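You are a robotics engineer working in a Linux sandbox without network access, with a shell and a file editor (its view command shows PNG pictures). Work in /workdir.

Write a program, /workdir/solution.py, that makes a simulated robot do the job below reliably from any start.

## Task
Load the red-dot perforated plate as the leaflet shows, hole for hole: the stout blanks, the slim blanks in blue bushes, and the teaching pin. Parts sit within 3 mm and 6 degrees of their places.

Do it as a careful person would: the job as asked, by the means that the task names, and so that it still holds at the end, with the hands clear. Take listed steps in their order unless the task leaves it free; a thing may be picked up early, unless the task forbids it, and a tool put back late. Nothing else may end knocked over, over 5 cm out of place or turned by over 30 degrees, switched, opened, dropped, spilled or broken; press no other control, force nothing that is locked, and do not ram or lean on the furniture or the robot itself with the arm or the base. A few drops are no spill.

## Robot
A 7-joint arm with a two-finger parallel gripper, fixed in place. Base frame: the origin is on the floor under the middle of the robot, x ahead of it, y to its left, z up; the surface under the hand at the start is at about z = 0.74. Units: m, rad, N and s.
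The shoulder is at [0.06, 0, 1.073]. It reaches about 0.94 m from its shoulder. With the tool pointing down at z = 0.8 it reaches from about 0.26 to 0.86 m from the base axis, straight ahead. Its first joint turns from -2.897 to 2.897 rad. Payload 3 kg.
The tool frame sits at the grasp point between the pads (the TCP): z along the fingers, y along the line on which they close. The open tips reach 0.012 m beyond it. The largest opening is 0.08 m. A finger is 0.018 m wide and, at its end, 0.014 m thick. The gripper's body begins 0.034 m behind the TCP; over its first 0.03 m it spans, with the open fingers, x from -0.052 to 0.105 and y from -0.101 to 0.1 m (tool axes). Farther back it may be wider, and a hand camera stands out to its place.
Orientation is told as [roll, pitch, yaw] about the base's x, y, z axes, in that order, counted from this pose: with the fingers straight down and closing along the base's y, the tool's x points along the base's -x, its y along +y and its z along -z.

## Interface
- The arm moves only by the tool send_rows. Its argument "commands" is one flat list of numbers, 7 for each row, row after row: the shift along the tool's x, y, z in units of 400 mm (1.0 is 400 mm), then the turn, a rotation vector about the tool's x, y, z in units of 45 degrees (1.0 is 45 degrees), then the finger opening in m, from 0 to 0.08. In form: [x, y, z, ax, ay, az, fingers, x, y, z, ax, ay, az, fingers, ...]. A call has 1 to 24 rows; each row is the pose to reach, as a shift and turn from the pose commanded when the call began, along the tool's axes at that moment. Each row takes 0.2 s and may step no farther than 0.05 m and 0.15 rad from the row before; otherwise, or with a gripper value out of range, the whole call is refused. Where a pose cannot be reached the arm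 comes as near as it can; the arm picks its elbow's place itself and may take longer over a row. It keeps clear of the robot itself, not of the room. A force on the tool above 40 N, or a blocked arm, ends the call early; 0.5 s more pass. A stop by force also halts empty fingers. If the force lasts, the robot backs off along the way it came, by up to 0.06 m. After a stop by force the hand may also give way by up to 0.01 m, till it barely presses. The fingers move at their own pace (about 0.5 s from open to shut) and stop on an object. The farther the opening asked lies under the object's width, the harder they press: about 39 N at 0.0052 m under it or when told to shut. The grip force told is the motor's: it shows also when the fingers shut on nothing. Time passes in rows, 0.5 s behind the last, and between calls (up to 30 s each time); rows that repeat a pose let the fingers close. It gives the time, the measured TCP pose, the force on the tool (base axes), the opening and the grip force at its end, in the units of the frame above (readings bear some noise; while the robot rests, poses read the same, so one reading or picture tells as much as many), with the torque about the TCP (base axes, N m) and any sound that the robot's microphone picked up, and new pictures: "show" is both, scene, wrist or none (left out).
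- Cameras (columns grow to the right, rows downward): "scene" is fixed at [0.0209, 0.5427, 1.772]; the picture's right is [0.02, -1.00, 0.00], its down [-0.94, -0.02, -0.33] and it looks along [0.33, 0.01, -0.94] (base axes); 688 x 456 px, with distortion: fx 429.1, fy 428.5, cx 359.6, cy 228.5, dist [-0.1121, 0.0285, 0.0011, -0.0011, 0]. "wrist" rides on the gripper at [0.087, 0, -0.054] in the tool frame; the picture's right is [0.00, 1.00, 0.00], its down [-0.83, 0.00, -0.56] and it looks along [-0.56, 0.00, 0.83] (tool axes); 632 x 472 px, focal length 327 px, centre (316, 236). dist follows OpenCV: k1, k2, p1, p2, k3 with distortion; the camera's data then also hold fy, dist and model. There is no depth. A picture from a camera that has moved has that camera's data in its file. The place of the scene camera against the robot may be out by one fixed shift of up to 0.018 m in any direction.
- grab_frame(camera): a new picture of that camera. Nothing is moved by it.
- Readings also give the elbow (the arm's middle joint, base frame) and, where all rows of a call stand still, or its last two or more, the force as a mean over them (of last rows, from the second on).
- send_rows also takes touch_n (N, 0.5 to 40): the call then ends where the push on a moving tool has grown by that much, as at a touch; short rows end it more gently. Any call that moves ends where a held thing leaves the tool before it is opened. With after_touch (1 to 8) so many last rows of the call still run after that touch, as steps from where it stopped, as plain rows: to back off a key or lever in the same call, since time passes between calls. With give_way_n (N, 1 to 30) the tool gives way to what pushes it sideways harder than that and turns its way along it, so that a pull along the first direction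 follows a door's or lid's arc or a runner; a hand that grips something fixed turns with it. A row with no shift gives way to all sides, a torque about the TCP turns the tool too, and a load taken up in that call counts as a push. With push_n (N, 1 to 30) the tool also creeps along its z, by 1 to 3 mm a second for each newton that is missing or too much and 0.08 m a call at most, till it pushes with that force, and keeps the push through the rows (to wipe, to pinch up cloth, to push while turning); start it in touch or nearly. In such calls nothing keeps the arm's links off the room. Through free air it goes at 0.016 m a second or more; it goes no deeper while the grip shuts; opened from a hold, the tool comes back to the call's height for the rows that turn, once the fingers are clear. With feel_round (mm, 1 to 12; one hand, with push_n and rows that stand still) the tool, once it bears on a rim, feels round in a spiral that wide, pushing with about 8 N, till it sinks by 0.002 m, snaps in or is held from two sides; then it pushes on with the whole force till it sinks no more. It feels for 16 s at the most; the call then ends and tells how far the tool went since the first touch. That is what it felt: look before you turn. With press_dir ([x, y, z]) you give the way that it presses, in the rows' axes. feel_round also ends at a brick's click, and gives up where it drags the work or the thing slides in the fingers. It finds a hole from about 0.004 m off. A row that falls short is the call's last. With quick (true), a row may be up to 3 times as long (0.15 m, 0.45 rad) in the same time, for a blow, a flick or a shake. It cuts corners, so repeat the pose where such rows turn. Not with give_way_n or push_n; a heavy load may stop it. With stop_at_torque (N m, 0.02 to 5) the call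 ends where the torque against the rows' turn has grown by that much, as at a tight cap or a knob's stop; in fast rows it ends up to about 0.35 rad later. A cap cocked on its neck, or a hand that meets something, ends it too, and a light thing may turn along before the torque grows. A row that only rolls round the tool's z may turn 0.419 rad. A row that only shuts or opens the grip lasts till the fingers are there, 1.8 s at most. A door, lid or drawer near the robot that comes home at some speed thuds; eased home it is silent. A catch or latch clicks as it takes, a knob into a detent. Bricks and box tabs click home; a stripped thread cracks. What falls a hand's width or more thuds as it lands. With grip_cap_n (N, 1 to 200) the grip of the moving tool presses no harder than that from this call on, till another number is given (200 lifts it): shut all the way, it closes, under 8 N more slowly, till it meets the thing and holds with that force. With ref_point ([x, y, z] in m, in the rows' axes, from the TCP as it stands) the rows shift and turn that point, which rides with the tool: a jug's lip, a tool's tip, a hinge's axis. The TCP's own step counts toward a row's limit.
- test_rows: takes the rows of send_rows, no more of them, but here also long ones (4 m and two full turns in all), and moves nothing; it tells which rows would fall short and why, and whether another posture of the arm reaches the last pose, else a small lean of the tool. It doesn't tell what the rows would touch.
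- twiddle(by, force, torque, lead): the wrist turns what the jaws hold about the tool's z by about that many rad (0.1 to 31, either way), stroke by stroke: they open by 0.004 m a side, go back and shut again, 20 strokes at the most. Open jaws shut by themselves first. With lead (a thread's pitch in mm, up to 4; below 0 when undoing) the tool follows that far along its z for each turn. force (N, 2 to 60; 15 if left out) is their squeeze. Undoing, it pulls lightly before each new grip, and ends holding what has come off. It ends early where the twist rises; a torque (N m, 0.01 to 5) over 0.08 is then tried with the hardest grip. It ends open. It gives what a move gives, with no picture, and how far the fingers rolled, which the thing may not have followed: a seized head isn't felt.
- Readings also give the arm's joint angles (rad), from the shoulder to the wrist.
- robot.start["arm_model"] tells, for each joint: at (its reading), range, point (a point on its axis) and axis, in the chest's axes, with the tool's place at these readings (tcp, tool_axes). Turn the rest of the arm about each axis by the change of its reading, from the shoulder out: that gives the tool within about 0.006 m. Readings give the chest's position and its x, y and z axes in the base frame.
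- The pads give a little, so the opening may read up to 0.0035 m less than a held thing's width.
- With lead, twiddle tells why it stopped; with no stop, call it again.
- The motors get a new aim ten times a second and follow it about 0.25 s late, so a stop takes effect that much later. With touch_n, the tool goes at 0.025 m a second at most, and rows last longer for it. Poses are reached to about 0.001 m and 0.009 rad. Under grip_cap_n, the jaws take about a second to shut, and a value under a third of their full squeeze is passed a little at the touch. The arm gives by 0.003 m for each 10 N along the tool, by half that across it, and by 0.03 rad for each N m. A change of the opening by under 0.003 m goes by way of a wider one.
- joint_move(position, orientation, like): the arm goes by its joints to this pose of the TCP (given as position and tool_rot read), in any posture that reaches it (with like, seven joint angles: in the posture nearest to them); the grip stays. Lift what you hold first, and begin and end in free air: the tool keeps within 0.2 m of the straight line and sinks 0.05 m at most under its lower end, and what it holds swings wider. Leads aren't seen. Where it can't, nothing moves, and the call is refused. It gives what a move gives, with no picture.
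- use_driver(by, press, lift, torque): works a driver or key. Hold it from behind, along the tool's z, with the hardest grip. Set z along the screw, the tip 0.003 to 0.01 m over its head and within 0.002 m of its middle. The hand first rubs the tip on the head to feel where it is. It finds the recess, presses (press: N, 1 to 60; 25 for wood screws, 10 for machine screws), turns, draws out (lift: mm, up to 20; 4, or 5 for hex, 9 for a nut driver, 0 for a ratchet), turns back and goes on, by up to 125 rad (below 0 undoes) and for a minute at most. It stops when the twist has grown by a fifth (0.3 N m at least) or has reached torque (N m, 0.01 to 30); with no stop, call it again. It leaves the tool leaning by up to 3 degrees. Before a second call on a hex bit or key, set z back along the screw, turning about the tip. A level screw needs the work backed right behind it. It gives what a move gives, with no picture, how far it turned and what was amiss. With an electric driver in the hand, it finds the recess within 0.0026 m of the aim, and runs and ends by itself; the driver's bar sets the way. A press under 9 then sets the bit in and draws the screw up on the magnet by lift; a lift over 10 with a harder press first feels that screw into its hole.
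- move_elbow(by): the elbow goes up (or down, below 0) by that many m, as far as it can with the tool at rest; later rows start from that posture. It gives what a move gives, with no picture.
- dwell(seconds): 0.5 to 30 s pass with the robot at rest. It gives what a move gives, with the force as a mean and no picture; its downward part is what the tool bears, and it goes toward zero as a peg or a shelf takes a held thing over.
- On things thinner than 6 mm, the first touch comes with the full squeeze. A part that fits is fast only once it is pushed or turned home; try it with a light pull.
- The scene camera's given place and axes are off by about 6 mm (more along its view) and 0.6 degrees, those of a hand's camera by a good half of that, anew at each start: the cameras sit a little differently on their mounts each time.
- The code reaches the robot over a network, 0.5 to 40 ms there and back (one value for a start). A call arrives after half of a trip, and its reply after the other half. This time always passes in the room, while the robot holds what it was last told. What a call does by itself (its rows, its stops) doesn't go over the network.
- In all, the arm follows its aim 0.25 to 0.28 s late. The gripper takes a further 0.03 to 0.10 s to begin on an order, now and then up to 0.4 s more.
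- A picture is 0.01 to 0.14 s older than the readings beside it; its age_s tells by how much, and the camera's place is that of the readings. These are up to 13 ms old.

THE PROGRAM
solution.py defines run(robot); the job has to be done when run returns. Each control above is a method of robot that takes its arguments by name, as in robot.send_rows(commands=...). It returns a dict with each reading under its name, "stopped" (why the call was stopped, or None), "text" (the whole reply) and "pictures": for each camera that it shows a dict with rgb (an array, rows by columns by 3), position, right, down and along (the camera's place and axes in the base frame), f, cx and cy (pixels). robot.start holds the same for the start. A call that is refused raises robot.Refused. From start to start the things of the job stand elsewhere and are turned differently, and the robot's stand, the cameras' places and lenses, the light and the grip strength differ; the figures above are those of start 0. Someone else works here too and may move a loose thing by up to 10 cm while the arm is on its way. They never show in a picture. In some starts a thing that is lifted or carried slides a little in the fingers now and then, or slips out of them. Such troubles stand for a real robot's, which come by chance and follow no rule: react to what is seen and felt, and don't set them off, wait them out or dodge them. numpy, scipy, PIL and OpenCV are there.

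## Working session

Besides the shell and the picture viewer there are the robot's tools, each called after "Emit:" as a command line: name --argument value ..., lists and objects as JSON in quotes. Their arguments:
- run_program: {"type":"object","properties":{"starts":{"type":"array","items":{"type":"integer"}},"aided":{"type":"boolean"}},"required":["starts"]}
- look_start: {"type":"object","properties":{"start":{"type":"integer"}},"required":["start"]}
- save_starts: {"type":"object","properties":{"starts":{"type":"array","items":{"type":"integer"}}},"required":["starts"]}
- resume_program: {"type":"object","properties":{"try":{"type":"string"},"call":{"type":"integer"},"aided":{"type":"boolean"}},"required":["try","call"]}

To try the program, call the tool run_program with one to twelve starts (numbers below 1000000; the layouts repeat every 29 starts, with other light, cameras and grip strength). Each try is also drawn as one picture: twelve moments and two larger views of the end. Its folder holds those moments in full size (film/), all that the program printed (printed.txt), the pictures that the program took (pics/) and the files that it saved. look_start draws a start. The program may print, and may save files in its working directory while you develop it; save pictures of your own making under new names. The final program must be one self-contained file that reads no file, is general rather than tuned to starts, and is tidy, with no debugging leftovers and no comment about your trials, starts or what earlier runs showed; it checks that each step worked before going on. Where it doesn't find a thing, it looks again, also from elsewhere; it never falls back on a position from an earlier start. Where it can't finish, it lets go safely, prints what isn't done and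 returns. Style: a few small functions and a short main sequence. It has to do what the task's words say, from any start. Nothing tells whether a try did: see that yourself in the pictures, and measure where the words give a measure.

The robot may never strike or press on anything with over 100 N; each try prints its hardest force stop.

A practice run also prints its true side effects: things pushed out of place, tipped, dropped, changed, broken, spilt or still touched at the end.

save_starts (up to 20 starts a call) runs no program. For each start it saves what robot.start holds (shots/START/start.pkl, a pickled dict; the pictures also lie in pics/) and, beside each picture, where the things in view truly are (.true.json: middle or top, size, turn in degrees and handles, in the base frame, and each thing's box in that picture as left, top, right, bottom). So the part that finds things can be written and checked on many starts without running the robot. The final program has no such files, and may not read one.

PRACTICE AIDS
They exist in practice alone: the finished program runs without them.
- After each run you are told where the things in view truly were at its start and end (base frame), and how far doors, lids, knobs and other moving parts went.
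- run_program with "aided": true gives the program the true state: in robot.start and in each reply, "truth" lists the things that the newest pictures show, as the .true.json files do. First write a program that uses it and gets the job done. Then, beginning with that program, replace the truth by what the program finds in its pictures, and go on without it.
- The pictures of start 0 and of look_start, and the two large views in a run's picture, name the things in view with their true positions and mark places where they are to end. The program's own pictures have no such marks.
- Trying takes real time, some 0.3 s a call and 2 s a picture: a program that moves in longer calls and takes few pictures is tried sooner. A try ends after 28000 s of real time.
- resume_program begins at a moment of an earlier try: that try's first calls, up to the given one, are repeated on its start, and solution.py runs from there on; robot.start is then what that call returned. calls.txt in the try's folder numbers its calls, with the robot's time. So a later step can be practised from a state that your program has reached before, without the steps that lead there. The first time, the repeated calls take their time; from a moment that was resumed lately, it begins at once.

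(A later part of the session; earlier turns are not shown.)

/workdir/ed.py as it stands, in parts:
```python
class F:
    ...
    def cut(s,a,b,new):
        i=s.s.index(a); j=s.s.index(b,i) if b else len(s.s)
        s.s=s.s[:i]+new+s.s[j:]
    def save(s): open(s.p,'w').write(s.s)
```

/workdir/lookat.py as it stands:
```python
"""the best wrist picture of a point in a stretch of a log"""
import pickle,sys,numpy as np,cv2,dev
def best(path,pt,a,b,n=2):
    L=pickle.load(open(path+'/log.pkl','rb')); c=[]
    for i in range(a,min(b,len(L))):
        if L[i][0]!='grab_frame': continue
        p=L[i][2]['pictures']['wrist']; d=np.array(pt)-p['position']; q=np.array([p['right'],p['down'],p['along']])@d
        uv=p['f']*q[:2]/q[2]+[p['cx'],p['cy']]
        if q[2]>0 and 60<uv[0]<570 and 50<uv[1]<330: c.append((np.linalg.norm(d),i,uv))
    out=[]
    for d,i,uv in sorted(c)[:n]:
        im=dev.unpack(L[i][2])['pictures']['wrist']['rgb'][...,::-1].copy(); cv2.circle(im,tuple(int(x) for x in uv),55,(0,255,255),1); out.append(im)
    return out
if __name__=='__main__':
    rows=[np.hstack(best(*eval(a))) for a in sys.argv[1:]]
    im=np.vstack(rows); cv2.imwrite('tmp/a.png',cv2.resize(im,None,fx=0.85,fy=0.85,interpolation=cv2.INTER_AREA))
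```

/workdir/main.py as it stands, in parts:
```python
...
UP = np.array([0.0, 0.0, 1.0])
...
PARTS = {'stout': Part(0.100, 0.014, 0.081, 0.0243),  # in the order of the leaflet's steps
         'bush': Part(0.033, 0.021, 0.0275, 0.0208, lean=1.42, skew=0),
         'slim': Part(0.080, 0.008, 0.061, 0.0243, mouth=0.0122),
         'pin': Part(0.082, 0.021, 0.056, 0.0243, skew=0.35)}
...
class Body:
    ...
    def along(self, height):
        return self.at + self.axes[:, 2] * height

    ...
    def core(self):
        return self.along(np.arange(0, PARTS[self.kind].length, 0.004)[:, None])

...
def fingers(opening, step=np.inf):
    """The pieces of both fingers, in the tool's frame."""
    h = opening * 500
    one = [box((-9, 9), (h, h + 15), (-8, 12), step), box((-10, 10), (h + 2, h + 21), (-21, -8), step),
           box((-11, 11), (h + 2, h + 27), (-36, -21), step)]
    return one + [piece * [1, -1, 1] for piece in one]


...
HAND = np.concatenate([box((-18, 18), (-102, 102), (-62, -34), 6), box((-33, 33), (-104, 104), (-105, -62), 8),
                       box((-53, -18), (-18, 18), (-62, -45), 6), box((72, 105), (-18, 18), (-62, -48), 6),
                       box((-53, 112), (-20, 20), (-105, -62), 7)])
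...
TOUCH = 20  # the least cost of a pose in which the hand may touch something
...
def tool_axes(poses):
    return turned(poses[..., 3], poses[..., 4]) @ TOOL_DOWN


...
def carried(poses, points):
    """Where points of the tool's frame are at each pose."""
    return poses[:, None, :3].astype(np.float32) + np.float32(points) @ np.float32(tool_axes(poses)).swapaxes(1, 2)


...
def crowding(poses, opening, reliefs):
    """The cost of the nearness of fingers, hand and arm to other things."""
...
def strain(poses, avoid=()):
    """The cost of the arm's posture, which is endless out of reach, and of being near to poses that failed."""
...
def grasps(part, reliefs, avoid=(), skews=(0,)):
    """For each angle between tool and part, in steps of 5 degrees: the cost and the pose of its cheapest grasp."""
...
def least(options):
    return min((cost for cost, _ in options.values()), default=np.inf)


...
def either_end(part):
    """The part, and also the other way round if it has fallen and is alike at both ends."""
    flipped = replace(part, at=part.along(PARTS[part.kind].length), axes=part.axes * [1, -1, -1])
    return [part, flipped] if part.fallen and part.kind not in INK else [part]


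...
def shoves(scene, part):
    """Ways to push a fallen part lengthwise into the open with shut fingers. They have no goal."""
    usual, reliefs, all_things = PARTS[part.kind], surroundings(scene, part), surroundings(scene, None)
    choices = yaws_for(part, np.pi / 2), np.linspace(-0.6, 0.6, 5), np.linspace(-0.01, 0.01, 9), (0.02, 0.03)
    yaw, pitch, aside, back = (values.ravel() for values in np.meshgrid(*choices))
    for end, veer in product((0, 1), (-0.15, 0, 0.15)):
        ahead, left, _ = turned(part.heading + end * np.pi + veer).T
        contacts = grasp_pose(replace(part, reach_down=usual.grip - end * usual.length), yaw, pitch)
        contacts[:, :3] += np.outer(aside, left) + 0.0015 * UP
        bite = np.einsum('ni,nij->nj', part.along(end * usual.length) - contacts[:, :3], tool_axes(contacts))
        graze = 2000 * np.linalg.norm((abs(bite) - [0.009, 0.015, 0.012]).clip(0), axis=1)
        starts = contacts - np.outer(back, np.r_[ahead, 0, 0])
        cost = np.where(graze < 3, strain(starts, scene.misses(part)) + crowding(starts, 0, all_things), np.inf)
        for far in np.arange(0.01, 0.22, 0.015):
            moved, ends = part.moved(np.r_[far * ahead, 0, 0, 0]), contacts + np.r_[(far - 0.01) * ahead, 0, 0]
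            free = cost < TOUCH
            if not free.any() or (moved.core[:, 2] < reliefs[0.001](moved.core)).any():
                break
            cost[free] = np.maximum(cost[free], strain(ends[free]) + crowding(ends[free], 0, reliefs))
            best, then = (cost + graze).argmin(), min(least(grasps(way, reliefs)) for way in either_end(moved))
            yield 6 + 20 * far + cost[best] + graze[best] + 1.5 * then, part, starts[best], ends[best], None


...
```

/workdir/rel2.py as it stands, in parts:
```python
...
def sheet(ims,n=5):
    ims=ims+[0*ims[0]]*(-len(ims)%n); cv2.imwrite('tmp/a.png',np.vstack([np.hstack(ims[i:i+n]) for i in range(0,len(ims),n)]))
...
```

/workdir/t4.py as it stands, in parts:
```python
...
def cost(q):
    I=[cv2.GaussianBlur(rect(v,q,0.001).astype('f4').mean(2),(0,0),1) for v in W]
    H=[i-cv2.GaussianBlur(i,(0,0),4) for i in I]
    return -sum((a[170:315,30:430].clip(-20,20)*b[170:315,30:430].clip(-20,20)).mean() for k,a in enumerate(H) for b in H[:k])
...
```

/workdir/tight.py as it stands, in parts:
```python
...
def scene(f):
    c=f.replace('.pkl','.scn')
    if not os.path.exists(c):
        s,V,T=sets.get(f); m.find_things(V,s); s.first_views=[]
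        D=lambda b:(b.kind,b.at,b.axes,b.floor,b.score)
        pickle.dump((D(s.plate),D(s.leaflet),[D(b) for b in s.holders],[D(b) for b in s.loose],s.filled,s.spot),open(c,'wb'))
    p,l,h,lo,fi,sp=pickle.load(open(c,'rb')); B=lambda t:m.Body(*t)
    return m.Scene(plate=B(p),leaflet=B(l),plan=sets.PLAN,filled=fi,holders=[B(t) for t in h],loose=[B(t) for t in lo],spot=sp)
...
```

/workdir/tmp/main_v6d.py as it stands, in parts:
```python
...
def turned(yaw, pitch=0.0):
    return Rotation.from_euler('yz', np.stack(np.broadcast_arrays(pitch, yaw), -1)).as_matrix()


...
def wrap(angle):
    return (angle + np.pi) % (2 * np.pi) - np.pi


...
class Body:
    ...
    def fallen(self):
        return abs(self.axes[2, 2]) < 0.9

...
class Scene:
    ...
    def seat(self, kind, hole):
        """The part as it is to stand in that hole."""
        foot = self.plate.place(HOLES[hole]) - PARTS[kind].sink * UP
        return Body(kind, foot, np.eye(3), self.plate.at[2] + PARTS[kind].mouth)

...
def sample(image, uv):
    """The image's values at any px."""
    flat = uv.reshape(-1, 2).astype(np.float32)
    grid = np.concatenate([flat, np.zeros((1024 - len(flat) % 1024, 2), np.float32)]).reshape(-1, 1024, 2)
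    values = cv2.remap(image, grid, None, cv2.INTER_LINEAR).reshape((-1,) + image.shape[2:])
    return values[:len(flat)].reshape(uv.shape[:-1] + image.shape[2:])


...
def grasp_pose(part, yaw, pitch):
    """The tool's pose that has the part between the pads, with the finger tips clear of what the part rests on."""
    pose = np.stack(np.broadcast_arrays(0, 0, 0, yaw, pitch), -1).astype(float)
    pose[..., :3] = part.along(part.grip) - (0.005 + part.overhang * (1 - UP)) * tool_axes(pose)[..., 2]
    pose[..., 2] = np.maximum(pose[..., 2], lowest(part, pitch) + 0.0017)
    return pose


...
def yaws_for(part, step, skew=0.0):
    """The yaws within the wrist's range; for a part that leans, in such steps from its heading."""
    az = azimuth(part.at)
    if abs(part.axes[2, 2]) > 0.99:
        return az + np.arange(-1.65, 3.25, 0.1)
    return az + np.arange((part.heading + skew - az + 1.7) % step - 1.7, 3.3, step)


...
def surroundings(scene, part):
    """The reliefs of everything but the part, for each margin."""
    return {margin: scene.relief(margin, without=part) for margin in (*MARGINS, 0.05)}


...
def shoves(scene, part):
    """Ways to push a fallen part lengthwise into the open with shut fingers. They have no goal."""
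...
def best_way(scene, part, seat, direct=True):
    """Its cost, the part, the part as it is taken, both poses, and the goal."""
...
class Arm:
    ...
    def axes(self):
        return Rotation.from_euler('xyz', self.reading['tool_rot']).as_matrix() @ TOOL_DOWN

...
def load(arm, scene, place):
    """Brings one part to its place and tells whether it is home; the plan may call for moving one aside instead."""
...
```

```bash
cd /workdir && grep -h "calibrate" runs/039_start133/trace.txt | cut -c1-30 | head -8;  grep -h "calibrate" runs/039_start143/trace.txt | cut -c1-30 | head -8; python sets.py x runs/039_start130 runs/039_start133 runs/039_start143; ls sets | grep ^039; sed -n 164,169p runs/039_start130/trace.txt; python lookat.py "'runs/039_start130',[0.59,0.378,0.745],420,560" 
```

```text
[30 4.4s] calibrate plate(0.65
[79 3.9s] calibrate plate(0.65
[213 3.8s] calibrate plate(0.6
[281 4.1s] calibrate plate(0.6
[340 3.4s] calibrate plate(0.6
[370 3.9s] calibrate plate(0.6
[420 4.9s] calibrate plate(0.6
[468 5.2s] calibrate plate(0.6
[30 4.0s] calibrate plate(0.50
[75 4.0s] calibrate plate(0.50
[141 3.8s] calibrate plate(0.5
[260 3.6s] calibrate plate(0.5
[322 3.5s] calibrate plate(0.5
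[380 3.4s] calibrate plate(0.5
[420 3.1s] calibrate plate(0.5
[468 4.3s] calibrate plate(0.5
039_start130_149.pkl
039_start130_32.pkl
039_start130_384.pkl
039_start130_453.pkl
039_start130_489.pkl
039_start130_537.pkl
039_start130_593.pkl
039_start130_646.pkl
039_start130_694.pkl
039_start130_742.pkl
039_start130_99.pkl
039_start133_213.pkl
039_start133_281.pkl
039_start133_30.pkl
039_start133_340.pkl
039_start133_370.pkl
039_start133_420.pkl
039_start133_468.pkl
039_start133_516.pkl
039_start133_564.pkl
039_start133_615.pkl
039_start133_79.pkl
039_start143_141.pkl
039_start143_260.pkl
039_start143_30.pkl
039_start143_322.pkl
039_start143_380.pkl
039_start143_420.pkl
039_start143_468.pkl
039_start143_516.pkl
039_start143_564.pkl
039_start143_612.pkl
039_start143_660.pkl
039_start143_75.pkl
[453 53.2s] find_things seats 12 empty 2 spot [0.2204 0.4737 0.74  ]
    narrow holder(0.3659 0.7512 0.7404 ax -0.00 -0.00 1.00 s0.94)
    wide holder(0.6815 0.3304 0.7405 ax -0.00 0.00 1.00 s0.94)
    pin(0.1849 0.6328 0.7402 ax -0.00 -0.00 1.00 s0.90)
    slim(0.6180 0.4067 0.7435 ax -0.70 -0.72 0.01 s0.70)
[453 3.8s] plan slim(0.6180 0.4067 0.7435 ax -0.70 -0.72 0.01 s0.70) [53.3] pick [ 0.5736  0.3608  0.7565  0.8014 -0.5968] place [0.2191 0.4776 0.8039 1.8944 0.9599] slim(0.2204 0.4737 0.7400 ax 0.00 0.00 1.00 s0.70)
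```

View /workdir/tmp/a.png

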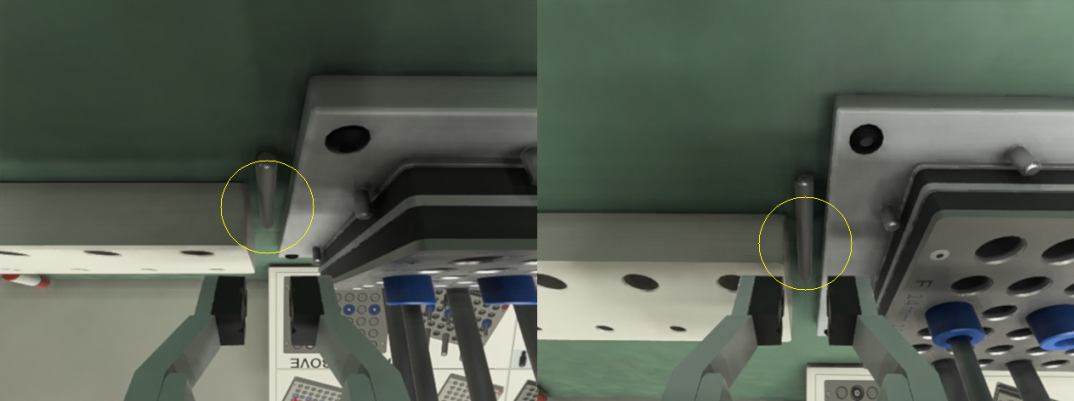

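```bash
cd /workdir && (python -c "
import tight
for f in ('sets/039_start130_453.pkl',): s=tight.scene(f); print(f,[ (b.kind,b.at.round(3)) for b in s.loose],s.filled)
" &  python -c "
import tight
for f in ('sets/039_start133_340.pkl','sets/039_start143_380.pkl'): s=tight.scene(f); print(f,[ (b.kind,b.at.round(3)) for b in s.loose],s.filled)
"; wait); cat t25.py rel2.py
```

```text
sets/039_start130_453.pkl [('pin', array([0.185, 0.633, 0.74 ])), ('slim', array([0.618, 0.407, 0.743]))] [('stout', 36), ('stout', 38), ('stout', 40), ('bush', 14), ('bush', 16), ('bush', 18), ('bush', 20), ('slim', 14), ('slim', 16), ('slim', 20)]
sets/039_start133_340.pkl [('bush', array([ 0.639, -0.063,  0.747])), ('pin', array([0.64 , 0.51 , 0.741])), ('slim', array([ 0.689, -0.192,  0.746])), ('slim', array([ 0.696, -0.104,  0.745])), ('slim', array([ 0.686, -0.235,  0.746])), ('slim', array([ 0.692, -0.148,  0.746]))] [('stout', 36), ('stout', 38), ('stout', 40), ('bush', 14), ('bush', 16), ('bush', 18)]
sets/039_start143_380.pkl [('bush', array([0.738, 0.37 , 0.747])), ('pin', array([0.415, 0.667, 0.74 ])), ('slim', array([0.7  , 0.335, 0.746])), ('slim', array([0.669, 0.366, 0.746])), ('slim', array([0.731, 0.304, 0.746])), ('slim', array([0.763, 0.273, 0.746]))] [('stout', 36), ('stout', 38), ('stout', 40), ('bush', 14), ('bush', 16), ('bush', 18)]
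import sys,time,numpy as np,main as m,fallen,t23,pickle
for seed in t23.HARD[int(sys.argv[1])::2]:
    s,part,place=fallen.sample(seed); t=time.time(); c,_,way,a,b,goal=(list(m.best_way(s,part,s.seat(*place)))+[None]*4)[:6]
    if a is None: print(seed,part.kind,'none'); continue
    sk=np.degrees(np.arcsin(abs(part.axes[:,2]@m.turned(a[3])[:,1])))
    print(seed,part.kind,'%.0f'%c,'shove %.0f'%(1000*np.linalg.norm(a-b)) if goal is None else 'skew %.0f crowd %.0f'%(sk,m.crowding(a[None],m.opening_for(part,a[3]),m.surroundings(s,part))[0]),'%.0fs'%(time.time()-t),flush=True)
import sys,numpy as np,main as m,cv2,fallen
def pic(s,part,txt,marks=()):
    c=(part.middle-s.plate.at)@s.plate.axes
    g=s.plate.place(np.stack(np.meshgrid(c[0]+np.arange(-0.13,0.13,0.001)[:260],c[1]+np.arange(0.12,-0.12,-0.001)[:240],[0]),-1)[:,:,0])
    H=s.relief()(g); im=cv2.cvtColor(np.uint8(((H-s.bench)*1000).clip(0,100)**0.5*22+30),cv2.COLOR_GRAY2BGR)
    im[H!=s.relief(0,part)(g)]=(0,0,255)
    def px(p): q=(p-s.plate.at)@s.plate.axes-c; return int((q[0]+0.13)*1000),int((0.12-q[1])*1000)
    cv2.circle(im,px(m.SHOULDER),850,(255,0,0),1); cv2.putText(im,txt,(3,14),0,0.45,(0,255,255),1); im[-1]=im[:,-1]=(0,128,0)
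    for a,b in marks: cv2.arrowedLine(im,px(a[:3]),px(b[:3]),(0,255,0),1)
    return im
def sheet(ims,n=5):
    ims=ims+[0*ims[0]]*(-len(ims)%n); cv2.imwrite('tmp/a.png',np.vstack([np.hstack(ims[i:i+n]) for i in range(0,len(ims),n)]))
if __name__=='__main__':
    sheet([pic(*fallen.sample(int(a))[:2],a) for a in sys.argv[1:]])
```

```bash
cd /workdir && cat stage.py stage.json t23.py ed.py; cat > t33.py <<'EOF'
import sys,time,numpy as np,main as m,tight,rel2,dev
ims=[]
for f,k in (('sets/039_start130_453.pkl','slim'),('sets/039_start133_340.pkl','bush'),('sets/039_start143_380.pkl','bush')):
    s=tight.scene(f); part=[p for p in s.loose if p.kind==k][0]; place=[p for p in s.empty if p[0]==k][0]; t=time.time()
    c,_,way,a,b,goal=m.best_way(s,part,s.seat(*place))
    print(f,'%.1f'%c,way.reach_down,a,b,goal is None,'%.1fs'%(time.time()-t))
    ims.append(rel2.pic(s,part,'%.0f'%c,[(a,b if goal is None else a+0.003)]))
rel2.sheet(ims,3)
EOF
python t33.py
```

```text
"""development only: stages a trouble with the program's own moves, then lets the real main sequence go on"""
import sys; sys.path.insert(0,'/workdir')
import numpy as np, main as m, dev, json
from scipy.spatial.transform import Rotation as R
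class Cut(Exception): pass
def put(arm,scene,kind,u,v,lean=0.0,yaw=0.0,push=None):
    """sets a part down at (u,v) of the plate"""
    spot=scene.spot; scene.spot=scene.plate.place(np.array([u,v,-m.RIM]))
    pyaw=np.arctan2(scene.plate.axes[1,0],scene.plate.axes[0,0]); opts=[]
    for part,yaw in [(p,y) for p in scene.loose if p.kind==kind for y in (yaw,yaw+np.pi)]:
        Rl=m.surroundings(scene,part); goal=m.at_rest(part,scene,pyaw+yaw,lean)
        opts.append((*m.cheapest(m.grasps(part,Rl),m.grasps(goal,Rl)),part,goal))
    cost,pk,pl,part,goal=min(opts,key=lambda o:o[0]); dev.say('put',kind,cost)
    if pk is None: scene.spot=spot; return
    m.pick(arm,scene,part,pk); scene.loose.remove(part); m.set_down(arm,scene,goal,pl[3]); scene.spot=spot
    if push:
        d=scene.plate.axes@np.r_[push,0]; n=m.unit(d); y=np.arctan2(n[1],n[0]); az=m.azimuth(goal.middle); y=az+(y-az+0.8)%np.pi-0.8
        c=np.r_[goal.middle[:2],scene.bench+0.015]; r=m.PARTS[kind].width/2+0.009
        Rl=m.surroundings(scene,None); O=[np.array([np.r_[c-n*(r+0.012),yy,0],np.r_[c-n*r+d*0.7,yy,0],np.r_[c-n*r+d,yy,0]]) for yy in (y,y+np.pi,y-np.pi) if -1.7<yy-az<3.3]
        P=min(O,key=lambda P:m.crowding(P[:2],0,Rl).max()); dev.say('push',m.crowding(P,0,Rl))
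        try: m.shove(arm,scene,P[0],P[2])
        except m.Mishap: pass
        arm.shift(-0.004*n,0.004); arm.shift(0.06*m.UP)
def job(robot):
    arm, scene = m.Arm(robot), m.Scene()
    m.look_round(arm, scene, 0)
    for a in CFG[min(CFG,key=lambda k:np.linalg.norm(np.array(k.split(),float)-scene.plate.at[:2]))]: put(arm,scene,*a)
    m.get_clear(arm,scene)
    m.Arm=lambda r:arm; m.Scene=lambda:scene
    REAL[0](robot)
REAL=[None]; CFG=json.load(open('/workdir/stage.json'))
def run(robot):
    import importlib; importlib.reload(m); importlib.reload(dev)
    REAL[0]=m.run; m.run=job; dev.run(m,robot)
{"0.655 -0.065": [["stout", 0, -0.205, 1.5708, 0, [0, 0.103]], ["slim", -0.158, -0.06, 1.5708, 1.5708, [0.034, 0]], ["slim", 0.228, -0.255, 1.5708, -0.196, [0.0167, 0.0844]]], "0.655 0.085": [["bush", 0.05, -0.21, 1.42, 0, [0, 0.104]], ["pin", 0.2216, -0.127, 1.5708, -0.385, [0.0357, 0.088]]]}import sys,time,numpy as np,main as m,fallen
from main import *
HARD=[0,2,5,7,8,10,11,14,15,16,19,20,21,24,27,28,29,30,34,35,36,42,43,47,48,49,52,55,56,57,58,59,62,64,70,71,73,76,77,81,84,86,89,92,94,95,96,97,99,100]
def graspcost(part,reliefs,skews):
    P=PARTS[part.kind]; best=np.inf
    flipped = replace(part, at=part.along(P.length), axes=part.axes * [1, -1, -1])
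    for sk in skews:
        op=P.width/np.cos(sk)+0.018*abs(np.tan(sk))+GAP; poses=[]
        az=azimuth(part.at); h=np.arctan2(part.axes[1,2],part.axes[0,2])+sk
        yaws=az+np.arange((h-az+1.7)%np.pi-1.7,3.3,np.pi); yaw,pitch=(v.ravel() for v in np.meshgrid(yaws,np.arange(-0.9,0.91,0.15)))
        for end in [part]+[flipped]*(part.kind not in INK):
            for d in (0,0.15,0.3): poses.append(grasp_pose(replace(end,reach_down=d*P.length),yaw,pitch))
        poses=np.concatenate(poses); c=strain(poses); poses,c=poses[c<99],c[c<99]
        if len(poses): best=min(best,(c+crowding(poses,op,reliefs)).min())
        if best<10: break
    return best
def shov(scene,part,skews,moves):
    usual, reliefs, all_things = PARTS[part.kind], surroundings(scene, part), surroundings(scene, None)
    choices = yaws_for(part, np.pi / 2), np.linspace(-0.6, 0.6, 5), (-0.01,-0.006, 0, 0.006,0.01), (0.016, 0.03)
    yaw, pitch, aside, back = (values.ravel() for values in np.meshgrid(*choices))
    for share, turn in moves:
        ahead, left, _ = turned(np.arctan2(part.axes[1, 2], part.axes[0, 2]) + turn).T
        contacts = grasp_pose(replace(part, reach_down=usual.grip - share * usual.length), yaw, pitch)
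        contacts[:, :3] += np.outer(aside, left)
        starts = contacts - np.outer(back, np.r_[ahead, 0, 0])
        cost = strain(starts) + crowding(starts, 0, all_things)
        for far in np.arange(0.01, 0.22, 0.015):
            moved, ends = part.moved(np.r_[far * ahead, 0, 0, 0]), contacts + np.r_[(far - 0.01) * ahead, 0, 0]
            core, free = moved.along(np.linspace(0, usual.length, 9)[:, None]), cost < TOUCH
            if not free.any() or (core[:, 2] < reliefs[0.001](core)).any(): break
            cost[free] = np.maximum(cost[free], strain(ends[free]) + crowding(ends[free], 0, reliefs))
            if cost.min()<TOUCH and graspcost(moved,reliefs,skews)<TOUCH: return 1
    return 0
LEN=[(end, end * np.pi + skew) for end in (0, 1) for skew in (-0.15, 0, 0.15)]
SIDE=[(share, side * np.pi / 2) for share in (0.1, 0.9) for side in (-1, 1)]
SK=(0,0.35,-0.35,0.7,-0.7)
if __name__=='__main__':
  for seed in HARD[int(sys.argv[1])::2]:
    s,part,place=fallen.sample(seed); R=surroundings(s,part)
    print(seed,part.kind,int(graspcost(part,R,[0])<TOUCH),int(graspcost(part,R,SK[:3])<TOUCH),int(graspcost(part,R,SK)<TOUCH),shov(s,part,[0],LEN),shov(s,part,[0],SIDE),shov(s,part,SK,LEN),flush=True)
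class F:
    def __init__(s,p='main.py'): s.p=p; s.s=open(p).read()
    def rep(s,a,b):
        assert s.s.count(a)==1,(s.s.count(a),a)
        s.s=s.s.replace(a,b)
    def cut(s,a,b,new):
        i=s.s.index(a); j=s.s.index(b,i) if b else len(s.s)
        s.s=s.s[:i]+new+s.s[j:]
    def save(s): open(s.p,'w').write(s.s)
sets/039_start130_453.pkl 53.3 0.0 [ 0.5736  0.3608  0.7565  0.8004 -0.5939] [0.2191 0.4776 0.8039 1.8943 0.9599] False 4.0s
sets/039_start133_340.pkl 56.9 0.0 [ 0.6654 -0.0558  0.7563  0.2629  0.1145] [0.4362 0.3408 0.7566 0.     0.111 ] False 3.2s
sets/039_start143_380.pkl 54.9 0.0099 [ 0.7217  0.3762  0.7546  2.7736 -0.0682] [ 0.521   0.1942  0.7546  1.0472 -0.0635] False 4.8s
```

View /workdir/tmp/a.png

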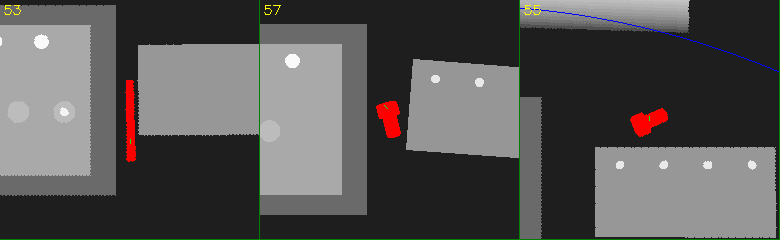

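```bash
cd /workdir && (python t25.py 0 > tmp/t25_old0.txt & python t25.py 1 > tmp/t25_old1.txt; wait); cat tmp/t25_old?.txt | sort -n | awk '{printf "%s | ", $0} END{print ""}'
```

```text
0 slim 54 skew 0 crowd 48 5s | 2 bush 62 skew 0 crowd 59 2s | 5 slim 8 shove 30 4s | 7 slim 71 skew 40 crowd 56 3s | 8 bush 13 shove 165 4s | 10 pin 8 skew 20 crowd 0 1s | 11 stout 59 skew 0 crowd 53 4s | 14 slim 53 skew 0 crowd 49 3s | 15 slim 60 skew 0 crowd 54 5s | 16 bush 38 skew 0 crowd 33 4s | 19 bush 50 skew 0 crowd 45 2s | 20 bush 9 shove 105 4s | 21 slim 15 skew 40 crowd 1 8s | 24 bush 56 skew 0 crowd 53 2s | 27 slim 53 skew 0 crowd 50 2s | 28 slim 8 shove 105 5s | 29 stout 9 shove 110 4s | 30 stout 40 skew 0 crowd 32 6s | 34 stout 20 shove 30 3s | 35 bush 11 shove 105 3s | 36 stout 10 skew 20 crowd 0 3s | 42 slim 40 skew 0 crowd 34 4s | 43 slim 8 shove 75 5s | 47 slim 10 shove 105 5s | 48 bush 10 shove 60 2s | 49 bush 7 shove 45 7s | 52 slim 54 skew 0 crowd 48 3s | 55 slim 51 skew 0 crowd 45 3s | 56 slim 12 skew 20 crowd 1 4s | 57 slim 13 skew 20 crowd 0 6s | 58 bush 9 shove 135 4s | 59 slim none | 62 slim 9 skew 20 crowd 0 3s | 64 pin 11 skew 20 crowd 1 2s | 70 bush 60 skew 0 crowd 54 4s | 71 bush 40 skew 0 crowd 35 3s | 73 bush 16 shove 45 4s | 76 slim none | 77 slim 13 shove 50 3s | 81 bush none | 84 slim 12 shove 120 6s | 86 slim 10 shove 45 6s | 89 bush 10 shove 90 3s | 92 slim 9 shove 80 4s | 94 stout 13 shove 35 4s | 95 bush 7 shove 60 9s | 96 slim 7 shove 45 6s | 97 slim 55 skew 0 crowd 49 5s | 99 bush 53 skew 0 crowd 46 6s | 100 slim none | 
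```

```bash
cd /workdir && python rel2.py 0 2 7 11 14 15 16 19 24 27 30 42 52 55 59 70 71 76 81 97 99 100
```

```text
(no output)
```

View /workdir/tmp/a.png

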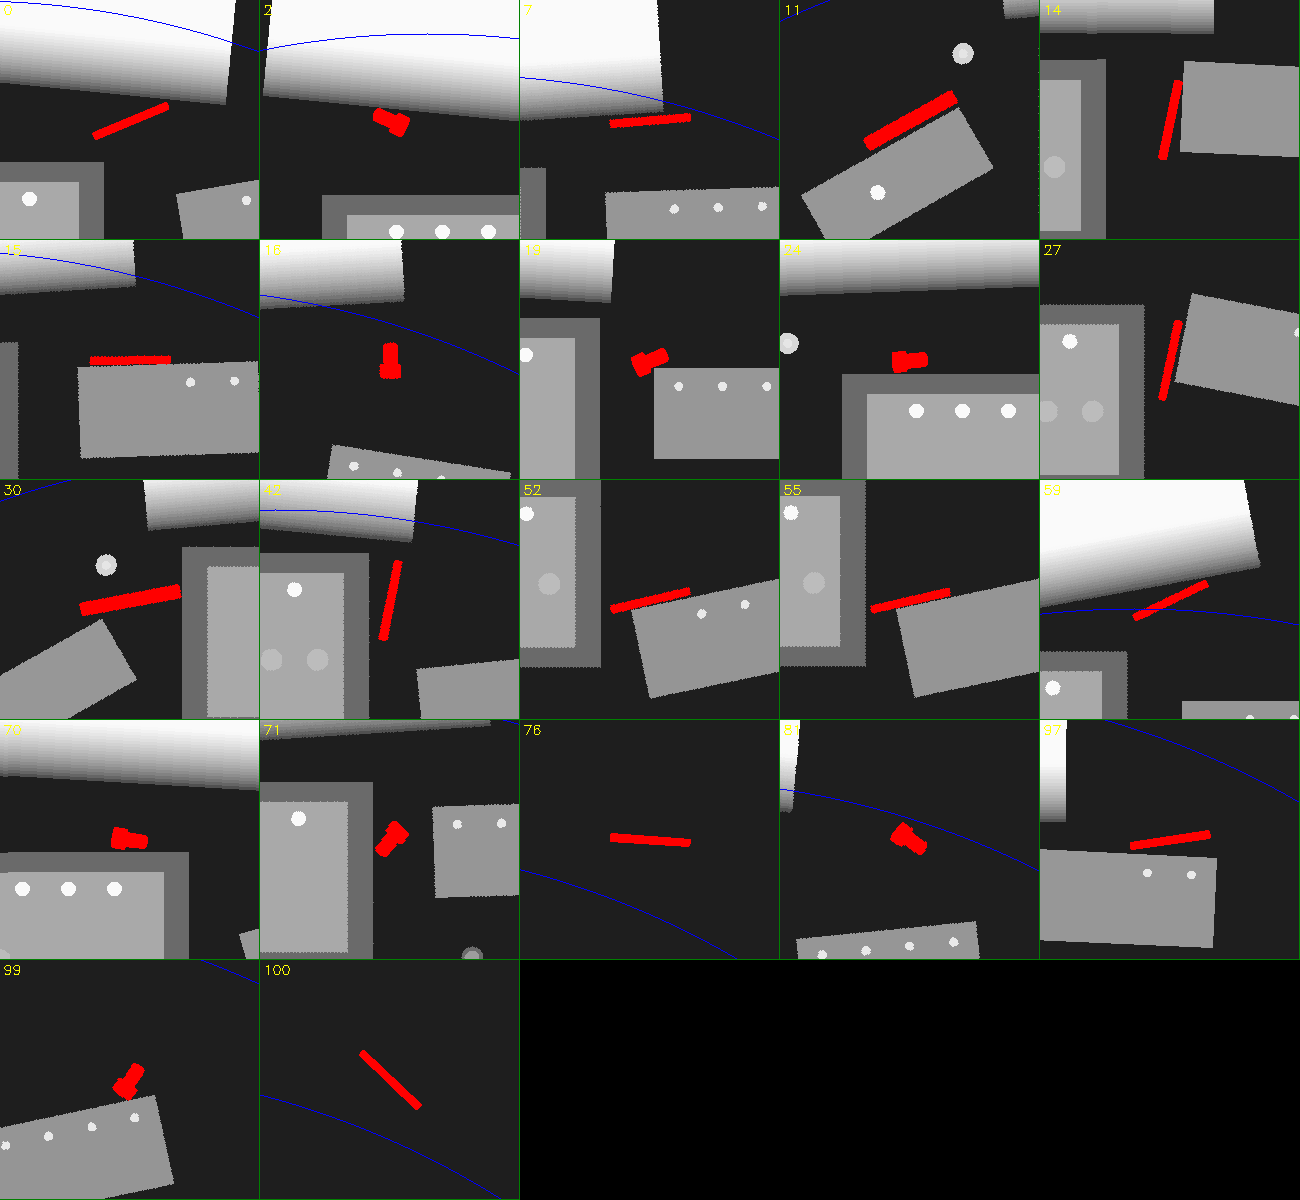

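```bash
cd /workdir && cat > /tmp/e.py <<'EOF'
import ed
f=ed.F()
f.cut('def shoves(scene, part):','        contacts = grasp_pose(','''def shoves(scene, part):
    """Ways to push a fallen part into the open with shut fingers, lengthwise or along a wall. They have no goal."""
    usual, reliefs, all_things = PARTS[part.kind], surroundings(scene, part), surroundings(scene, None)
    walls = [np.arctan2(*thing.axes[1::-1, 0]) for thing in scene.fixtures if np.linalg.norm(thing.at - part.at) < 0.3]
    for end, veer in product((0, 1), [-0.15, 0, 0.15] + [wrap(4 * (wall - part.heading)) / 4 for wall in walls]):
        choices = yaws_for(part, np.pi / 2, veer), np.linspace(-0.6, 0.6, 5), np.linspace(-0.01, 0.01, 9), (0.02, 0.03)
        yaw, pitch, aside, back = (values.ravel() for values in np.meshgrid(*choices))
        ahead, left, _ = turned(part.heading + end * np.pi + veer).T
''')
f.save()
EOF
PYTHONPATH=. python /tmp/e.py; python t33.py; cat > t34.py <<'EOF'
import sys,time,numpy as np,main as m,fallen,pickle,os
H=[0,2,7,11,14,15,16,19,24,27,30,42,52,55,59,70,71,81,97,99]
def get(seed):
    f='tmp/fallen%d.pkl'%seed
    if not os.path.exists(f): pickle.dump(fallen.sample(seed),open(f,'wb'))
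    return pickle.load(open(f,'rb'))
if __name__=='__main__':
  for seed in H[int(sys.argv[1])::2]:
    s,part,place=get(seed); t=time.time(); c,_,way,a,b,goal=(list(m.best_way(s,part,s.seat(*place)))+[None]*4)[:6]
    if a is None: print(seed,part.kind,'none'); continue
    sk=np.degrees(np.arcsin(abs(part.axes[:,2]@m.turned(a[3])[:,1])))
    print(seed,part.kind,'%.0f'%c,'shove %.0f'%(1000*np.linalg.norm(a-b)) if goal is None else 'skew %.0f'%sk,'%.0fs'%(time.time()-t),flush=True)
EOF
cat > h.sh <<'EOF'
(python t34.py 0 > tmp/h0.txt & python t34.py 1 > tmp/h1.txt; wait); cat tmp/h?.txt | sort -n | awk '{printf "%s | ", $0} END{print ""}'
EOF
sh h.sh
```

```text
sets/039_start130_453.pkl 53.3 0.0 [ 0.5736  0.3608  0.7565  0.8004 -0.5939] [0.2191 0.4776 0.8039 1.8943 0.9599] False 4.6s
sets/039_start133_340.pkl 10.8 0.0 [ 0.6996 -0.0629  0.7584  1.4933  0.3   ] [ 0.55   -0.0512  0.7584  1.4933  0.3   ] True 4.5s
sets/039_start143_380.pkl 54.9 0.0099 [ 0.7217  0.3762  0.7546  2.7736 -0.0682] [ 0.521   0.1942  0.7546  1.0472 -0.0635] False 5.5s
0 slim 54 skew 0 6s | 2 bush 62 skew 0 3s | 7 slim 71 skew 40 4s | 11 stout 12 shove 105 6s | 14 slim 53 skew 0 4s | 15 slim 60 skew 0 5s | 16 bush 38 skew 0 5s | 19 bush 50 skew 0 2s | 24 bush 56 skew 0 3s | 27 slim 10 shove 80 3s | 30 stout 40 skew 0 7s | 42 slim 40 skew 0 4s | 52 slim 54 skew 0 4s | 55 slim 51 skew 0 4s | 59 slim none | 70 bush 60 skew 0 5s | 71 bush 40 skew 0 4s | 81 bush none | 97 slim 55 skew 0 5s | 99 bush 10 shove 90 6s | 
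```

```bash
cd /workdir && cat > t35.py <<'EOF'
import sys,numpy as np,main as m,t34,tight
from main import *
def why(scene,part):
    usual, reliefs, all_things = PARTS[part.kind], surroundings(scene, part), surroundings(scene, None)
    walls = [np.arctan2(*thing.axes[1::-1, 0]) for thing in scene.fixtures if np.linalg.norm(thing.at - part.at) < 0.3]
    for end, veer in product((0, 1), [0] + [wrap(4 * (wall - part.heading)) / 4 for wall in walls]):
        choices = yaws_for(part, np.pi / 2, veer), np.linspace(-0.6, 0.6, 5), np.linspace(-0.01, 0.01, 9), (0.02, 0.03)
        yaw, pitch, aside, back = (values.ravel() for values in np.meshgrid(*choices))
        ahead, left, _ = turned(part.heading + end * np.pi + veer).T
        contacts = grasp_pose(replace(part, reach_down=usual.grip - end * usual.length), yaw, pitch)
        contacts[:, :3] += np.outer(aside, left) + 0.0015 * UP
        bite = np.einsum('ni,nij->nj', part.along(end * usual.length) - contacts[:, :3], tool_axes(contacts))
        graze = 2000 * np.linalg.norm((abs(bite) - [0.009, 0.015, 0.012]).clip(0), axis=1)
        starts = contacts - np.outer(back, np.r_[ahead, 0, 0])
        st=strain(starts); cost = np.where(graze < 3, st + crowding(starts, 0, all_things), np.inf); c0=cost.min(); out=[]
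        k=cost.argmin(); txt=''
        if c0>TOUCH and c0<np.inf:
            tips=np.concatenate(fingers(0,3.5)); P=np.r_[tips,HAND]; pts=carried(starts[k][None],P)[0]
            gap=pts[:,2]-all_things[0.001](pts); w=gap.argmin(); txt='worst %.0f tool %s'%(1000*gap[w],(P[w]*1000).round())
        for far in np.arange(0.01, 0.22, 0.015):
            moved, ends = part.moved(np.r_[far * ahead, 0, 0, 0]), contacts + np.r_[(far - 0.01) * ahead, 0, 0]
            free = cost < TOUCH
            if not free.any(): out.append('hand'); break
            if (moved.core[:, 2] < reliefs[0.001](moved.core)).any(): out.append('part'); break
            cost[free] = np.maximum(cost[free], strain(ends[free]) + crowding(ends[free], 0, reliefs))
            then = min(least(grasps(way, reliefs)) for way in either_end(moved)); out.append('%.0f/%.0f'%(cost.min(),then))
        d=ahead@scene.plate.axes
        print('   end',end,'veer %.2f'%veer,'dir %.0f'%np.degrees(np.arctan2(d[1],d[0])),'start %.1f'%c0,txt,' '.join(out))
for a in sys.argv[1:]:
    if a.startswith('sets'):
        s=tight.scene(a); part=[p for p in s.loose if p.fallen][0]
    else: s,part,place=t34.get(int(a))
    print(a,part.kind); why(s,part)
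EOF
python t35.py sets/039_start143_380.pkl sets/039_start130_453.pkl 19 24 71 14 15 97 52
```

```text
sets/039_start143_380.pkl bush
   end 0 veer 0.00 dir -156 start 29.2 worst -9 tool [ 64.  13. -62.] hand
   end 0 veer -0.42 dir 180 start 24.4 worst -9 tool [ 43. -13. -62.] hand
   end 0 veer -0.45 dir 178 start 24.6 worst -9 tool [ 43. -13. -62.] hand
   end 0 veer -0.42 dir -180 start 24.4 worst -9 tool [ 43. -13. -62.] hand
   end 1 veer 0.00 dir 24 start 5.3  27/47 hand
   end 1 veer -0.42 dir -0 start 2.7  24/51 hand
   end 1 veer -0.45 dir -2 start 2.8  26/51 hand
   end 1 veer -0.42 dir 0 start 2.7  24/51 hand
sets/039_start130_453.pkl slim
   end 0 veer 0.00 dir -89 start 38.7 worst -8 tool [10.  2. -8.] hand
   end 0 veer -0.02 dir -90 start 40.1 worst -9 tool [-9.  0. 12.] hand
   end 0 veer -0.00 dir -89 start 38.7 worst -8 tool [10.  2. -8.] hand
   end 0 veer -0.01 dir -90 start 40.0 worst -28 tool [ 9.  6. 12.] hand
   end 1 veer 0.00 dir 91 start 0.1  1/53 25/56 hand
   end 1 veer -0.02 dir 90 start 0.1  1/53 24/56 hand
   end 1 veer -0.00 dir 91 start 0.1  1/53 25/56 hand
   end 1 veer -0.01 dir 90 start 0.1  1/53 25/56 hand
19 bush
   end 0 veer 0.00 dir -158 start 1.9  24/29 hand
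   end 0 veer -0.39 dir 180 start 0.9  1/34 1/38 part
   end 0 veer -0.45 dir 177 start 1.0  1/34 1/40 part
   end 0 veer -0.39 dir -180 start 0.9  1/34 1/38 part
   end 1 veer 0.00 dir 22 start 1.7  24/52 hand
   end 1 veer -0.39 dir -0 start 33.7 worst -27 tool [ -18. -102.  -34.] hand
   end 1 veer -0.45 dir -3 start 33.1 worst -35 tool [ 91.  20. -62.] hand
   end 1 veer -0.39 dir 0 start 33.7 worst -27 tool [ -18. -102.  -34.] hand
24 bush
   end 0 veer 0.00 dir -174 start 29.7 worst -38 tool [ 57. -13. -62.] hand
   end 0 veer -0.10 dir 180 start 29.9 worst -38 tool [ 57. -13. -62.] hand
   end 0 veer -0.06 dir -178 start 29.1 worst -38 tool [ 57.  -7. -62.] hand
   end 0 veer -0.51 dir 156 start 37.9 worst -31 tool [ 72.   8. -48.] hand
   end 1 veer 0.00 dir 6 start 34.9 worst -18 tool [-18.  67. -34.] hand
   end 1 veer -0.10 dir -0 start 37.4 worst -34 tool [ -8.  85. -34.] hand
   end 1 veer -0.06 dir 2 start 37.4 worst -34 tool [ -8.  73. -34.] hand
   end 1 veer -0.51 dir -24 start 4.6  25/55 hand
71 bush
   end 0 veer 0.00 dir 49 start 45.8 worst -41 tool [ 18. -96. -34.] hand
   end 0 veer 0.71 dir 90 start 0.6  1/35 28/36 hand
   end 0 veer 0.77 dir 94 start 0.6  1/35 29/37 hand
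   end 0 veer 0.74 dir 92 start 0.6  1/35 27/36 hand
   end 1 veer 0.00 dir -131 start 1.9  part
   end 1 veer 0.71 dir -90 start 30.8 worst -5 tool [ 26. -89. -62.] hand
   end 1 veer 0.77 dir -86 start 29.9 worst -5 tool [ 26. -89. -62.] hand
   end 1 veer 0.74 dir -88 start 32.2 worst -7 tool [ -18. -102.  -34.] hand
14 slim
   end 0 veer 0.00 dir -102 start 40.0 worst -21 tool [  9. -12.   5.] hand
   end 0 veer 0.21 dir -90 start 36.1 worst -15 tool [  9. -15.  -1.] hand
   end 0 veer 0.19 dir -91 start 36.7 worst -18 tool [  9. -15.   2.] hand
   end 0 veer 0.16 dir -93 start 37.0 worst -18 tool [  9. -15.   2.] hand
   end 1 veer 0.00 dir 78 start 0.0  0/51 0/53 1/50 part
   end 1 veer 0.21 dir 90 start 0.1  0/50 0/50 0/49 part
   end 1 veer 0.19 dir 89 start 0.1  0/50 0/50 0/49 part
   end 1 veer 0.16 dir 87 start 0.1  0/50 0/51 0/50 part
15 slim
   end 0 veer 0.00 dir -180 start 41.8 worst -9 tool [ 33.  -4. -62.] hand
   end 0 veer -0.01 dir -180 start 33.9 worst -9 tool [ 33.  -4. -62.] hand
   end 0 veer 0.05 dir -176 start 36.1 worst -9 tool [ 33.  -4. -62.] hand
   end 0 veer 0.02 dir -178 start 37.6 worst -9 tool [ 33.  -4. -62.] hand
   end 1 veer 0.00 dir 0 start 1.7  25/54 hand
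   end 1 veer -0.01 dir -0 start 1.7  25/54 hand
   end 1 veer 0.05 dir 4 start 1.6  27/54 hand
   end 1 veer 0.02 dir 2 start 1.5  26/54 hand
97 slim
   end 0 veer 0.00 dir -171 start 1.5  25/50 hand
   end 0 veer -0.16 dir 179 start 1.3  27/49 hand
   end 0 veer -0.20 dir 177 start 1.3  27/49 hand
   end 1 veer 0.00 dir 9 start 33.5 worst -8 tool [10. 15. -8.] hand
   end 1 veer -0.16 dir -1 start 26.6 worst -9 tool [ 33. -50. -62.] hand
   end 1 veer -0.20 dir -3 start 30.6 worst -9 tool [ 33. -42. -62.] hand
52 slim
   end 0 veer 0.00 dir -167 start 32.8 worst -8 tool [ 33. -35. -62.] hand
   end 0 veer -0.23 dir -180 start 42.9 worst -36 tool [ 13. -79. -34.] hand
   end 0 veer -0.21 dir -179 start 42.0 worst -36 tool [ 13. -79. -34.] hand
   end 0 veer -0.02 dir -168 start 33.7 worst -8 tool [ 33. -35. -62.] hand
   end 1 veer 0.00 dir 13 start 48.4 worst -9 tool [-9.  0. 12.] hand
   end 1 veer -0.23 dir 0 start 49.3 worst -9 tool [-9.  0. 12.] hand
   end 1 veer -0.21 dir 1 start 49.3 worst -9 tool [-9.  0. 12.] hand
   end 1 veer -0.02 dir 12 start 48.6 worst -9 tool [-9.  0. 12.] hand
```

```bash
cd /workdir && sed -i 's/np.linspace(-0.6, 0.6, 5), np.linspace(-0.01, 0.01, 9), (0.02, 0.03)/np.linspace(-0.9, 0.9, 7), np.linspace(-0.01, 0.01, 9), (0.02, 0.03)/' main.py t35.py && python t33.py && sh h.sh;  python t35.py sets/039_start143_380.pkl
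```

```text
sets/039_start130_453.pkl 53.3 0.0 [ 0.5736  0.3608  0.7565  0.8004 -0.5939] [0.2191 0.4776 0.8039 1.8943 0.9599] False 6.5s
sets/039_start133_340.pkl 10.8 0.0 [ 0.6996 -0.0629  0.7584  1.4933  0.3   ] [ 0.55   -0.0512  0.7584  1.4933  0.3   ] True 6.7s
sets/039_start143_380.pkl 54.9 0.0099 [ 0.7217  0.3762  0.7546  2.7736 -0.0682] [ 0.521   0.1942  0.7546  1.0472 -0.0635] False 6.8s
0 slim 54 skew 0 8s | 2 bush 62 skew 0 4s | 7 slim 71 skew 40 4s | 11 stout 12 shove 105 8s | 14 slim 53 skew 0 4s | 15 slim 60 skew 0 7s | 16 bush 38 skew 0 4s | 19 bush 50 skew 0 4s | 24 bush 56 skew 0 3s | 27 slim 10 shove 80 6s | 30 stout 40 skew 0 8s | 42 slim 40 skew 0 6s | 52 slim 54 skew 0 5s | 55 slim 51 skew 0 4s | 59 slim none | 70 bush 60 skew 0 5s | 71 bush 40 skew 0 5s | 81 bush none | 97 slim 55 skew 0 5s | 99 bush 10 shove 90 6s | 
sets/039_start143_380.pkl bush
   end 0 veer 0.00 dir -156 start 29.2 worst -9 tool [ 64.  13. -62.] hand
   end 0 veer -0.42 dir 180 start 24.4 worst -9 tool [ 43. -13. -62.] hand
   end 0 veer -0.45 dir 178 start 24.6 worst -9 tool [ 43. -13. -62.] hand
   end 0 veer -0.42 dir -180 start 24.4 worst -9 tool [ 43. -13. -62.] hand
   end 1 veer 0.00 dir 24 start 5.3  27/47 hand
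   end 1 veer -0.42 dir -0 start 2.7  24/51 hand
   end 1 veer -0.45 dir -2 start 2.8  26/51 hand
   end 1 veer -0.42 dir 0 start 2.7  24/51 hand
```

```bash
cd /workdir && sed -i 's/np.linspace(-0.9, 0.9, 7), np.linspace(-0.01, 0.01, 9), (0.02, 0.03)/np.linspace(-0.6, 0.6, 5), np.linspace(-0.01, 0.01, 9), (0.02, 0.03)/' main.py t35.py && cat > t36.py <<'EOF'
import sys,time,numpy as np,main as m,t34,tight
C=t34.H+['sets/039_start143_380.pkl']
for a in C[int(sys.argv[1])::2]:
    if isinstance(a,str): s=tight.scene(a); part=[p for p in s.loose if p.fallen][0]; place=[p for p in s.empty if p[0]==part.kind][0]
    else: s,part,place=t34.get(a)
    out=[]
    near=sorted((p for p in s.loose if p is not part and np.linalg.norm((p.middle-part.middle)[:2])<0.15),key=lambda p:np.linalg.norm((p.middle-part.middle)[:2]))
    for p in [None]+near:
        if p: s.loose.remove(p)
        c=m.best_way(s,part,s.seat(*place))[0]; out.append('%s %.0f'%(p.kind if p else '',c))
        if c<20: break
    print(a,part.kind,out,flush=True)
EOF
(python t36.py 0 > tmp/h0.txt & python t36.py 1 > tmp/h1.txt; wait); cat tmp/h?.txt | sort -n
```

```text
0 slim [' 54', 'slim 54']
sets/039_start143_380.pkl bush [' 55', 'slim 53', 'slim 11']
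2 bush [' 62']
7 slim [' 71', 'slim 71', 'slim 70', 'slim 70']
11 stout [' 12']
14 slim [' 53']
15 slim [' 60', 'slim 60', 'slim 60']
16 bush [' 38', 'slim 38', 'slim 6']
19 bush [' 50', 'slim 50', 'slim 49', 'slim 49']
24 bush [' 56', 'pin 56']
27 slim [' 10']
30 stout [' 40', 'pin 8']
42 slim [' 40']
52 slim [' 54', 'slim 54', 'slim 54', 'slim 54']
55 slim [' 51', 'slim 51']
59 slim [' inf', 'slim inf']
70 bush [' 60']
71 bush [' 40', 'slim 40', 'slim 40', 'bush 40']
81 bush [' inf', 'slim inf', 'slim 68', 'slim 15']
97 slim [' 55', 'slim 15']
99 bush [' 10']
```

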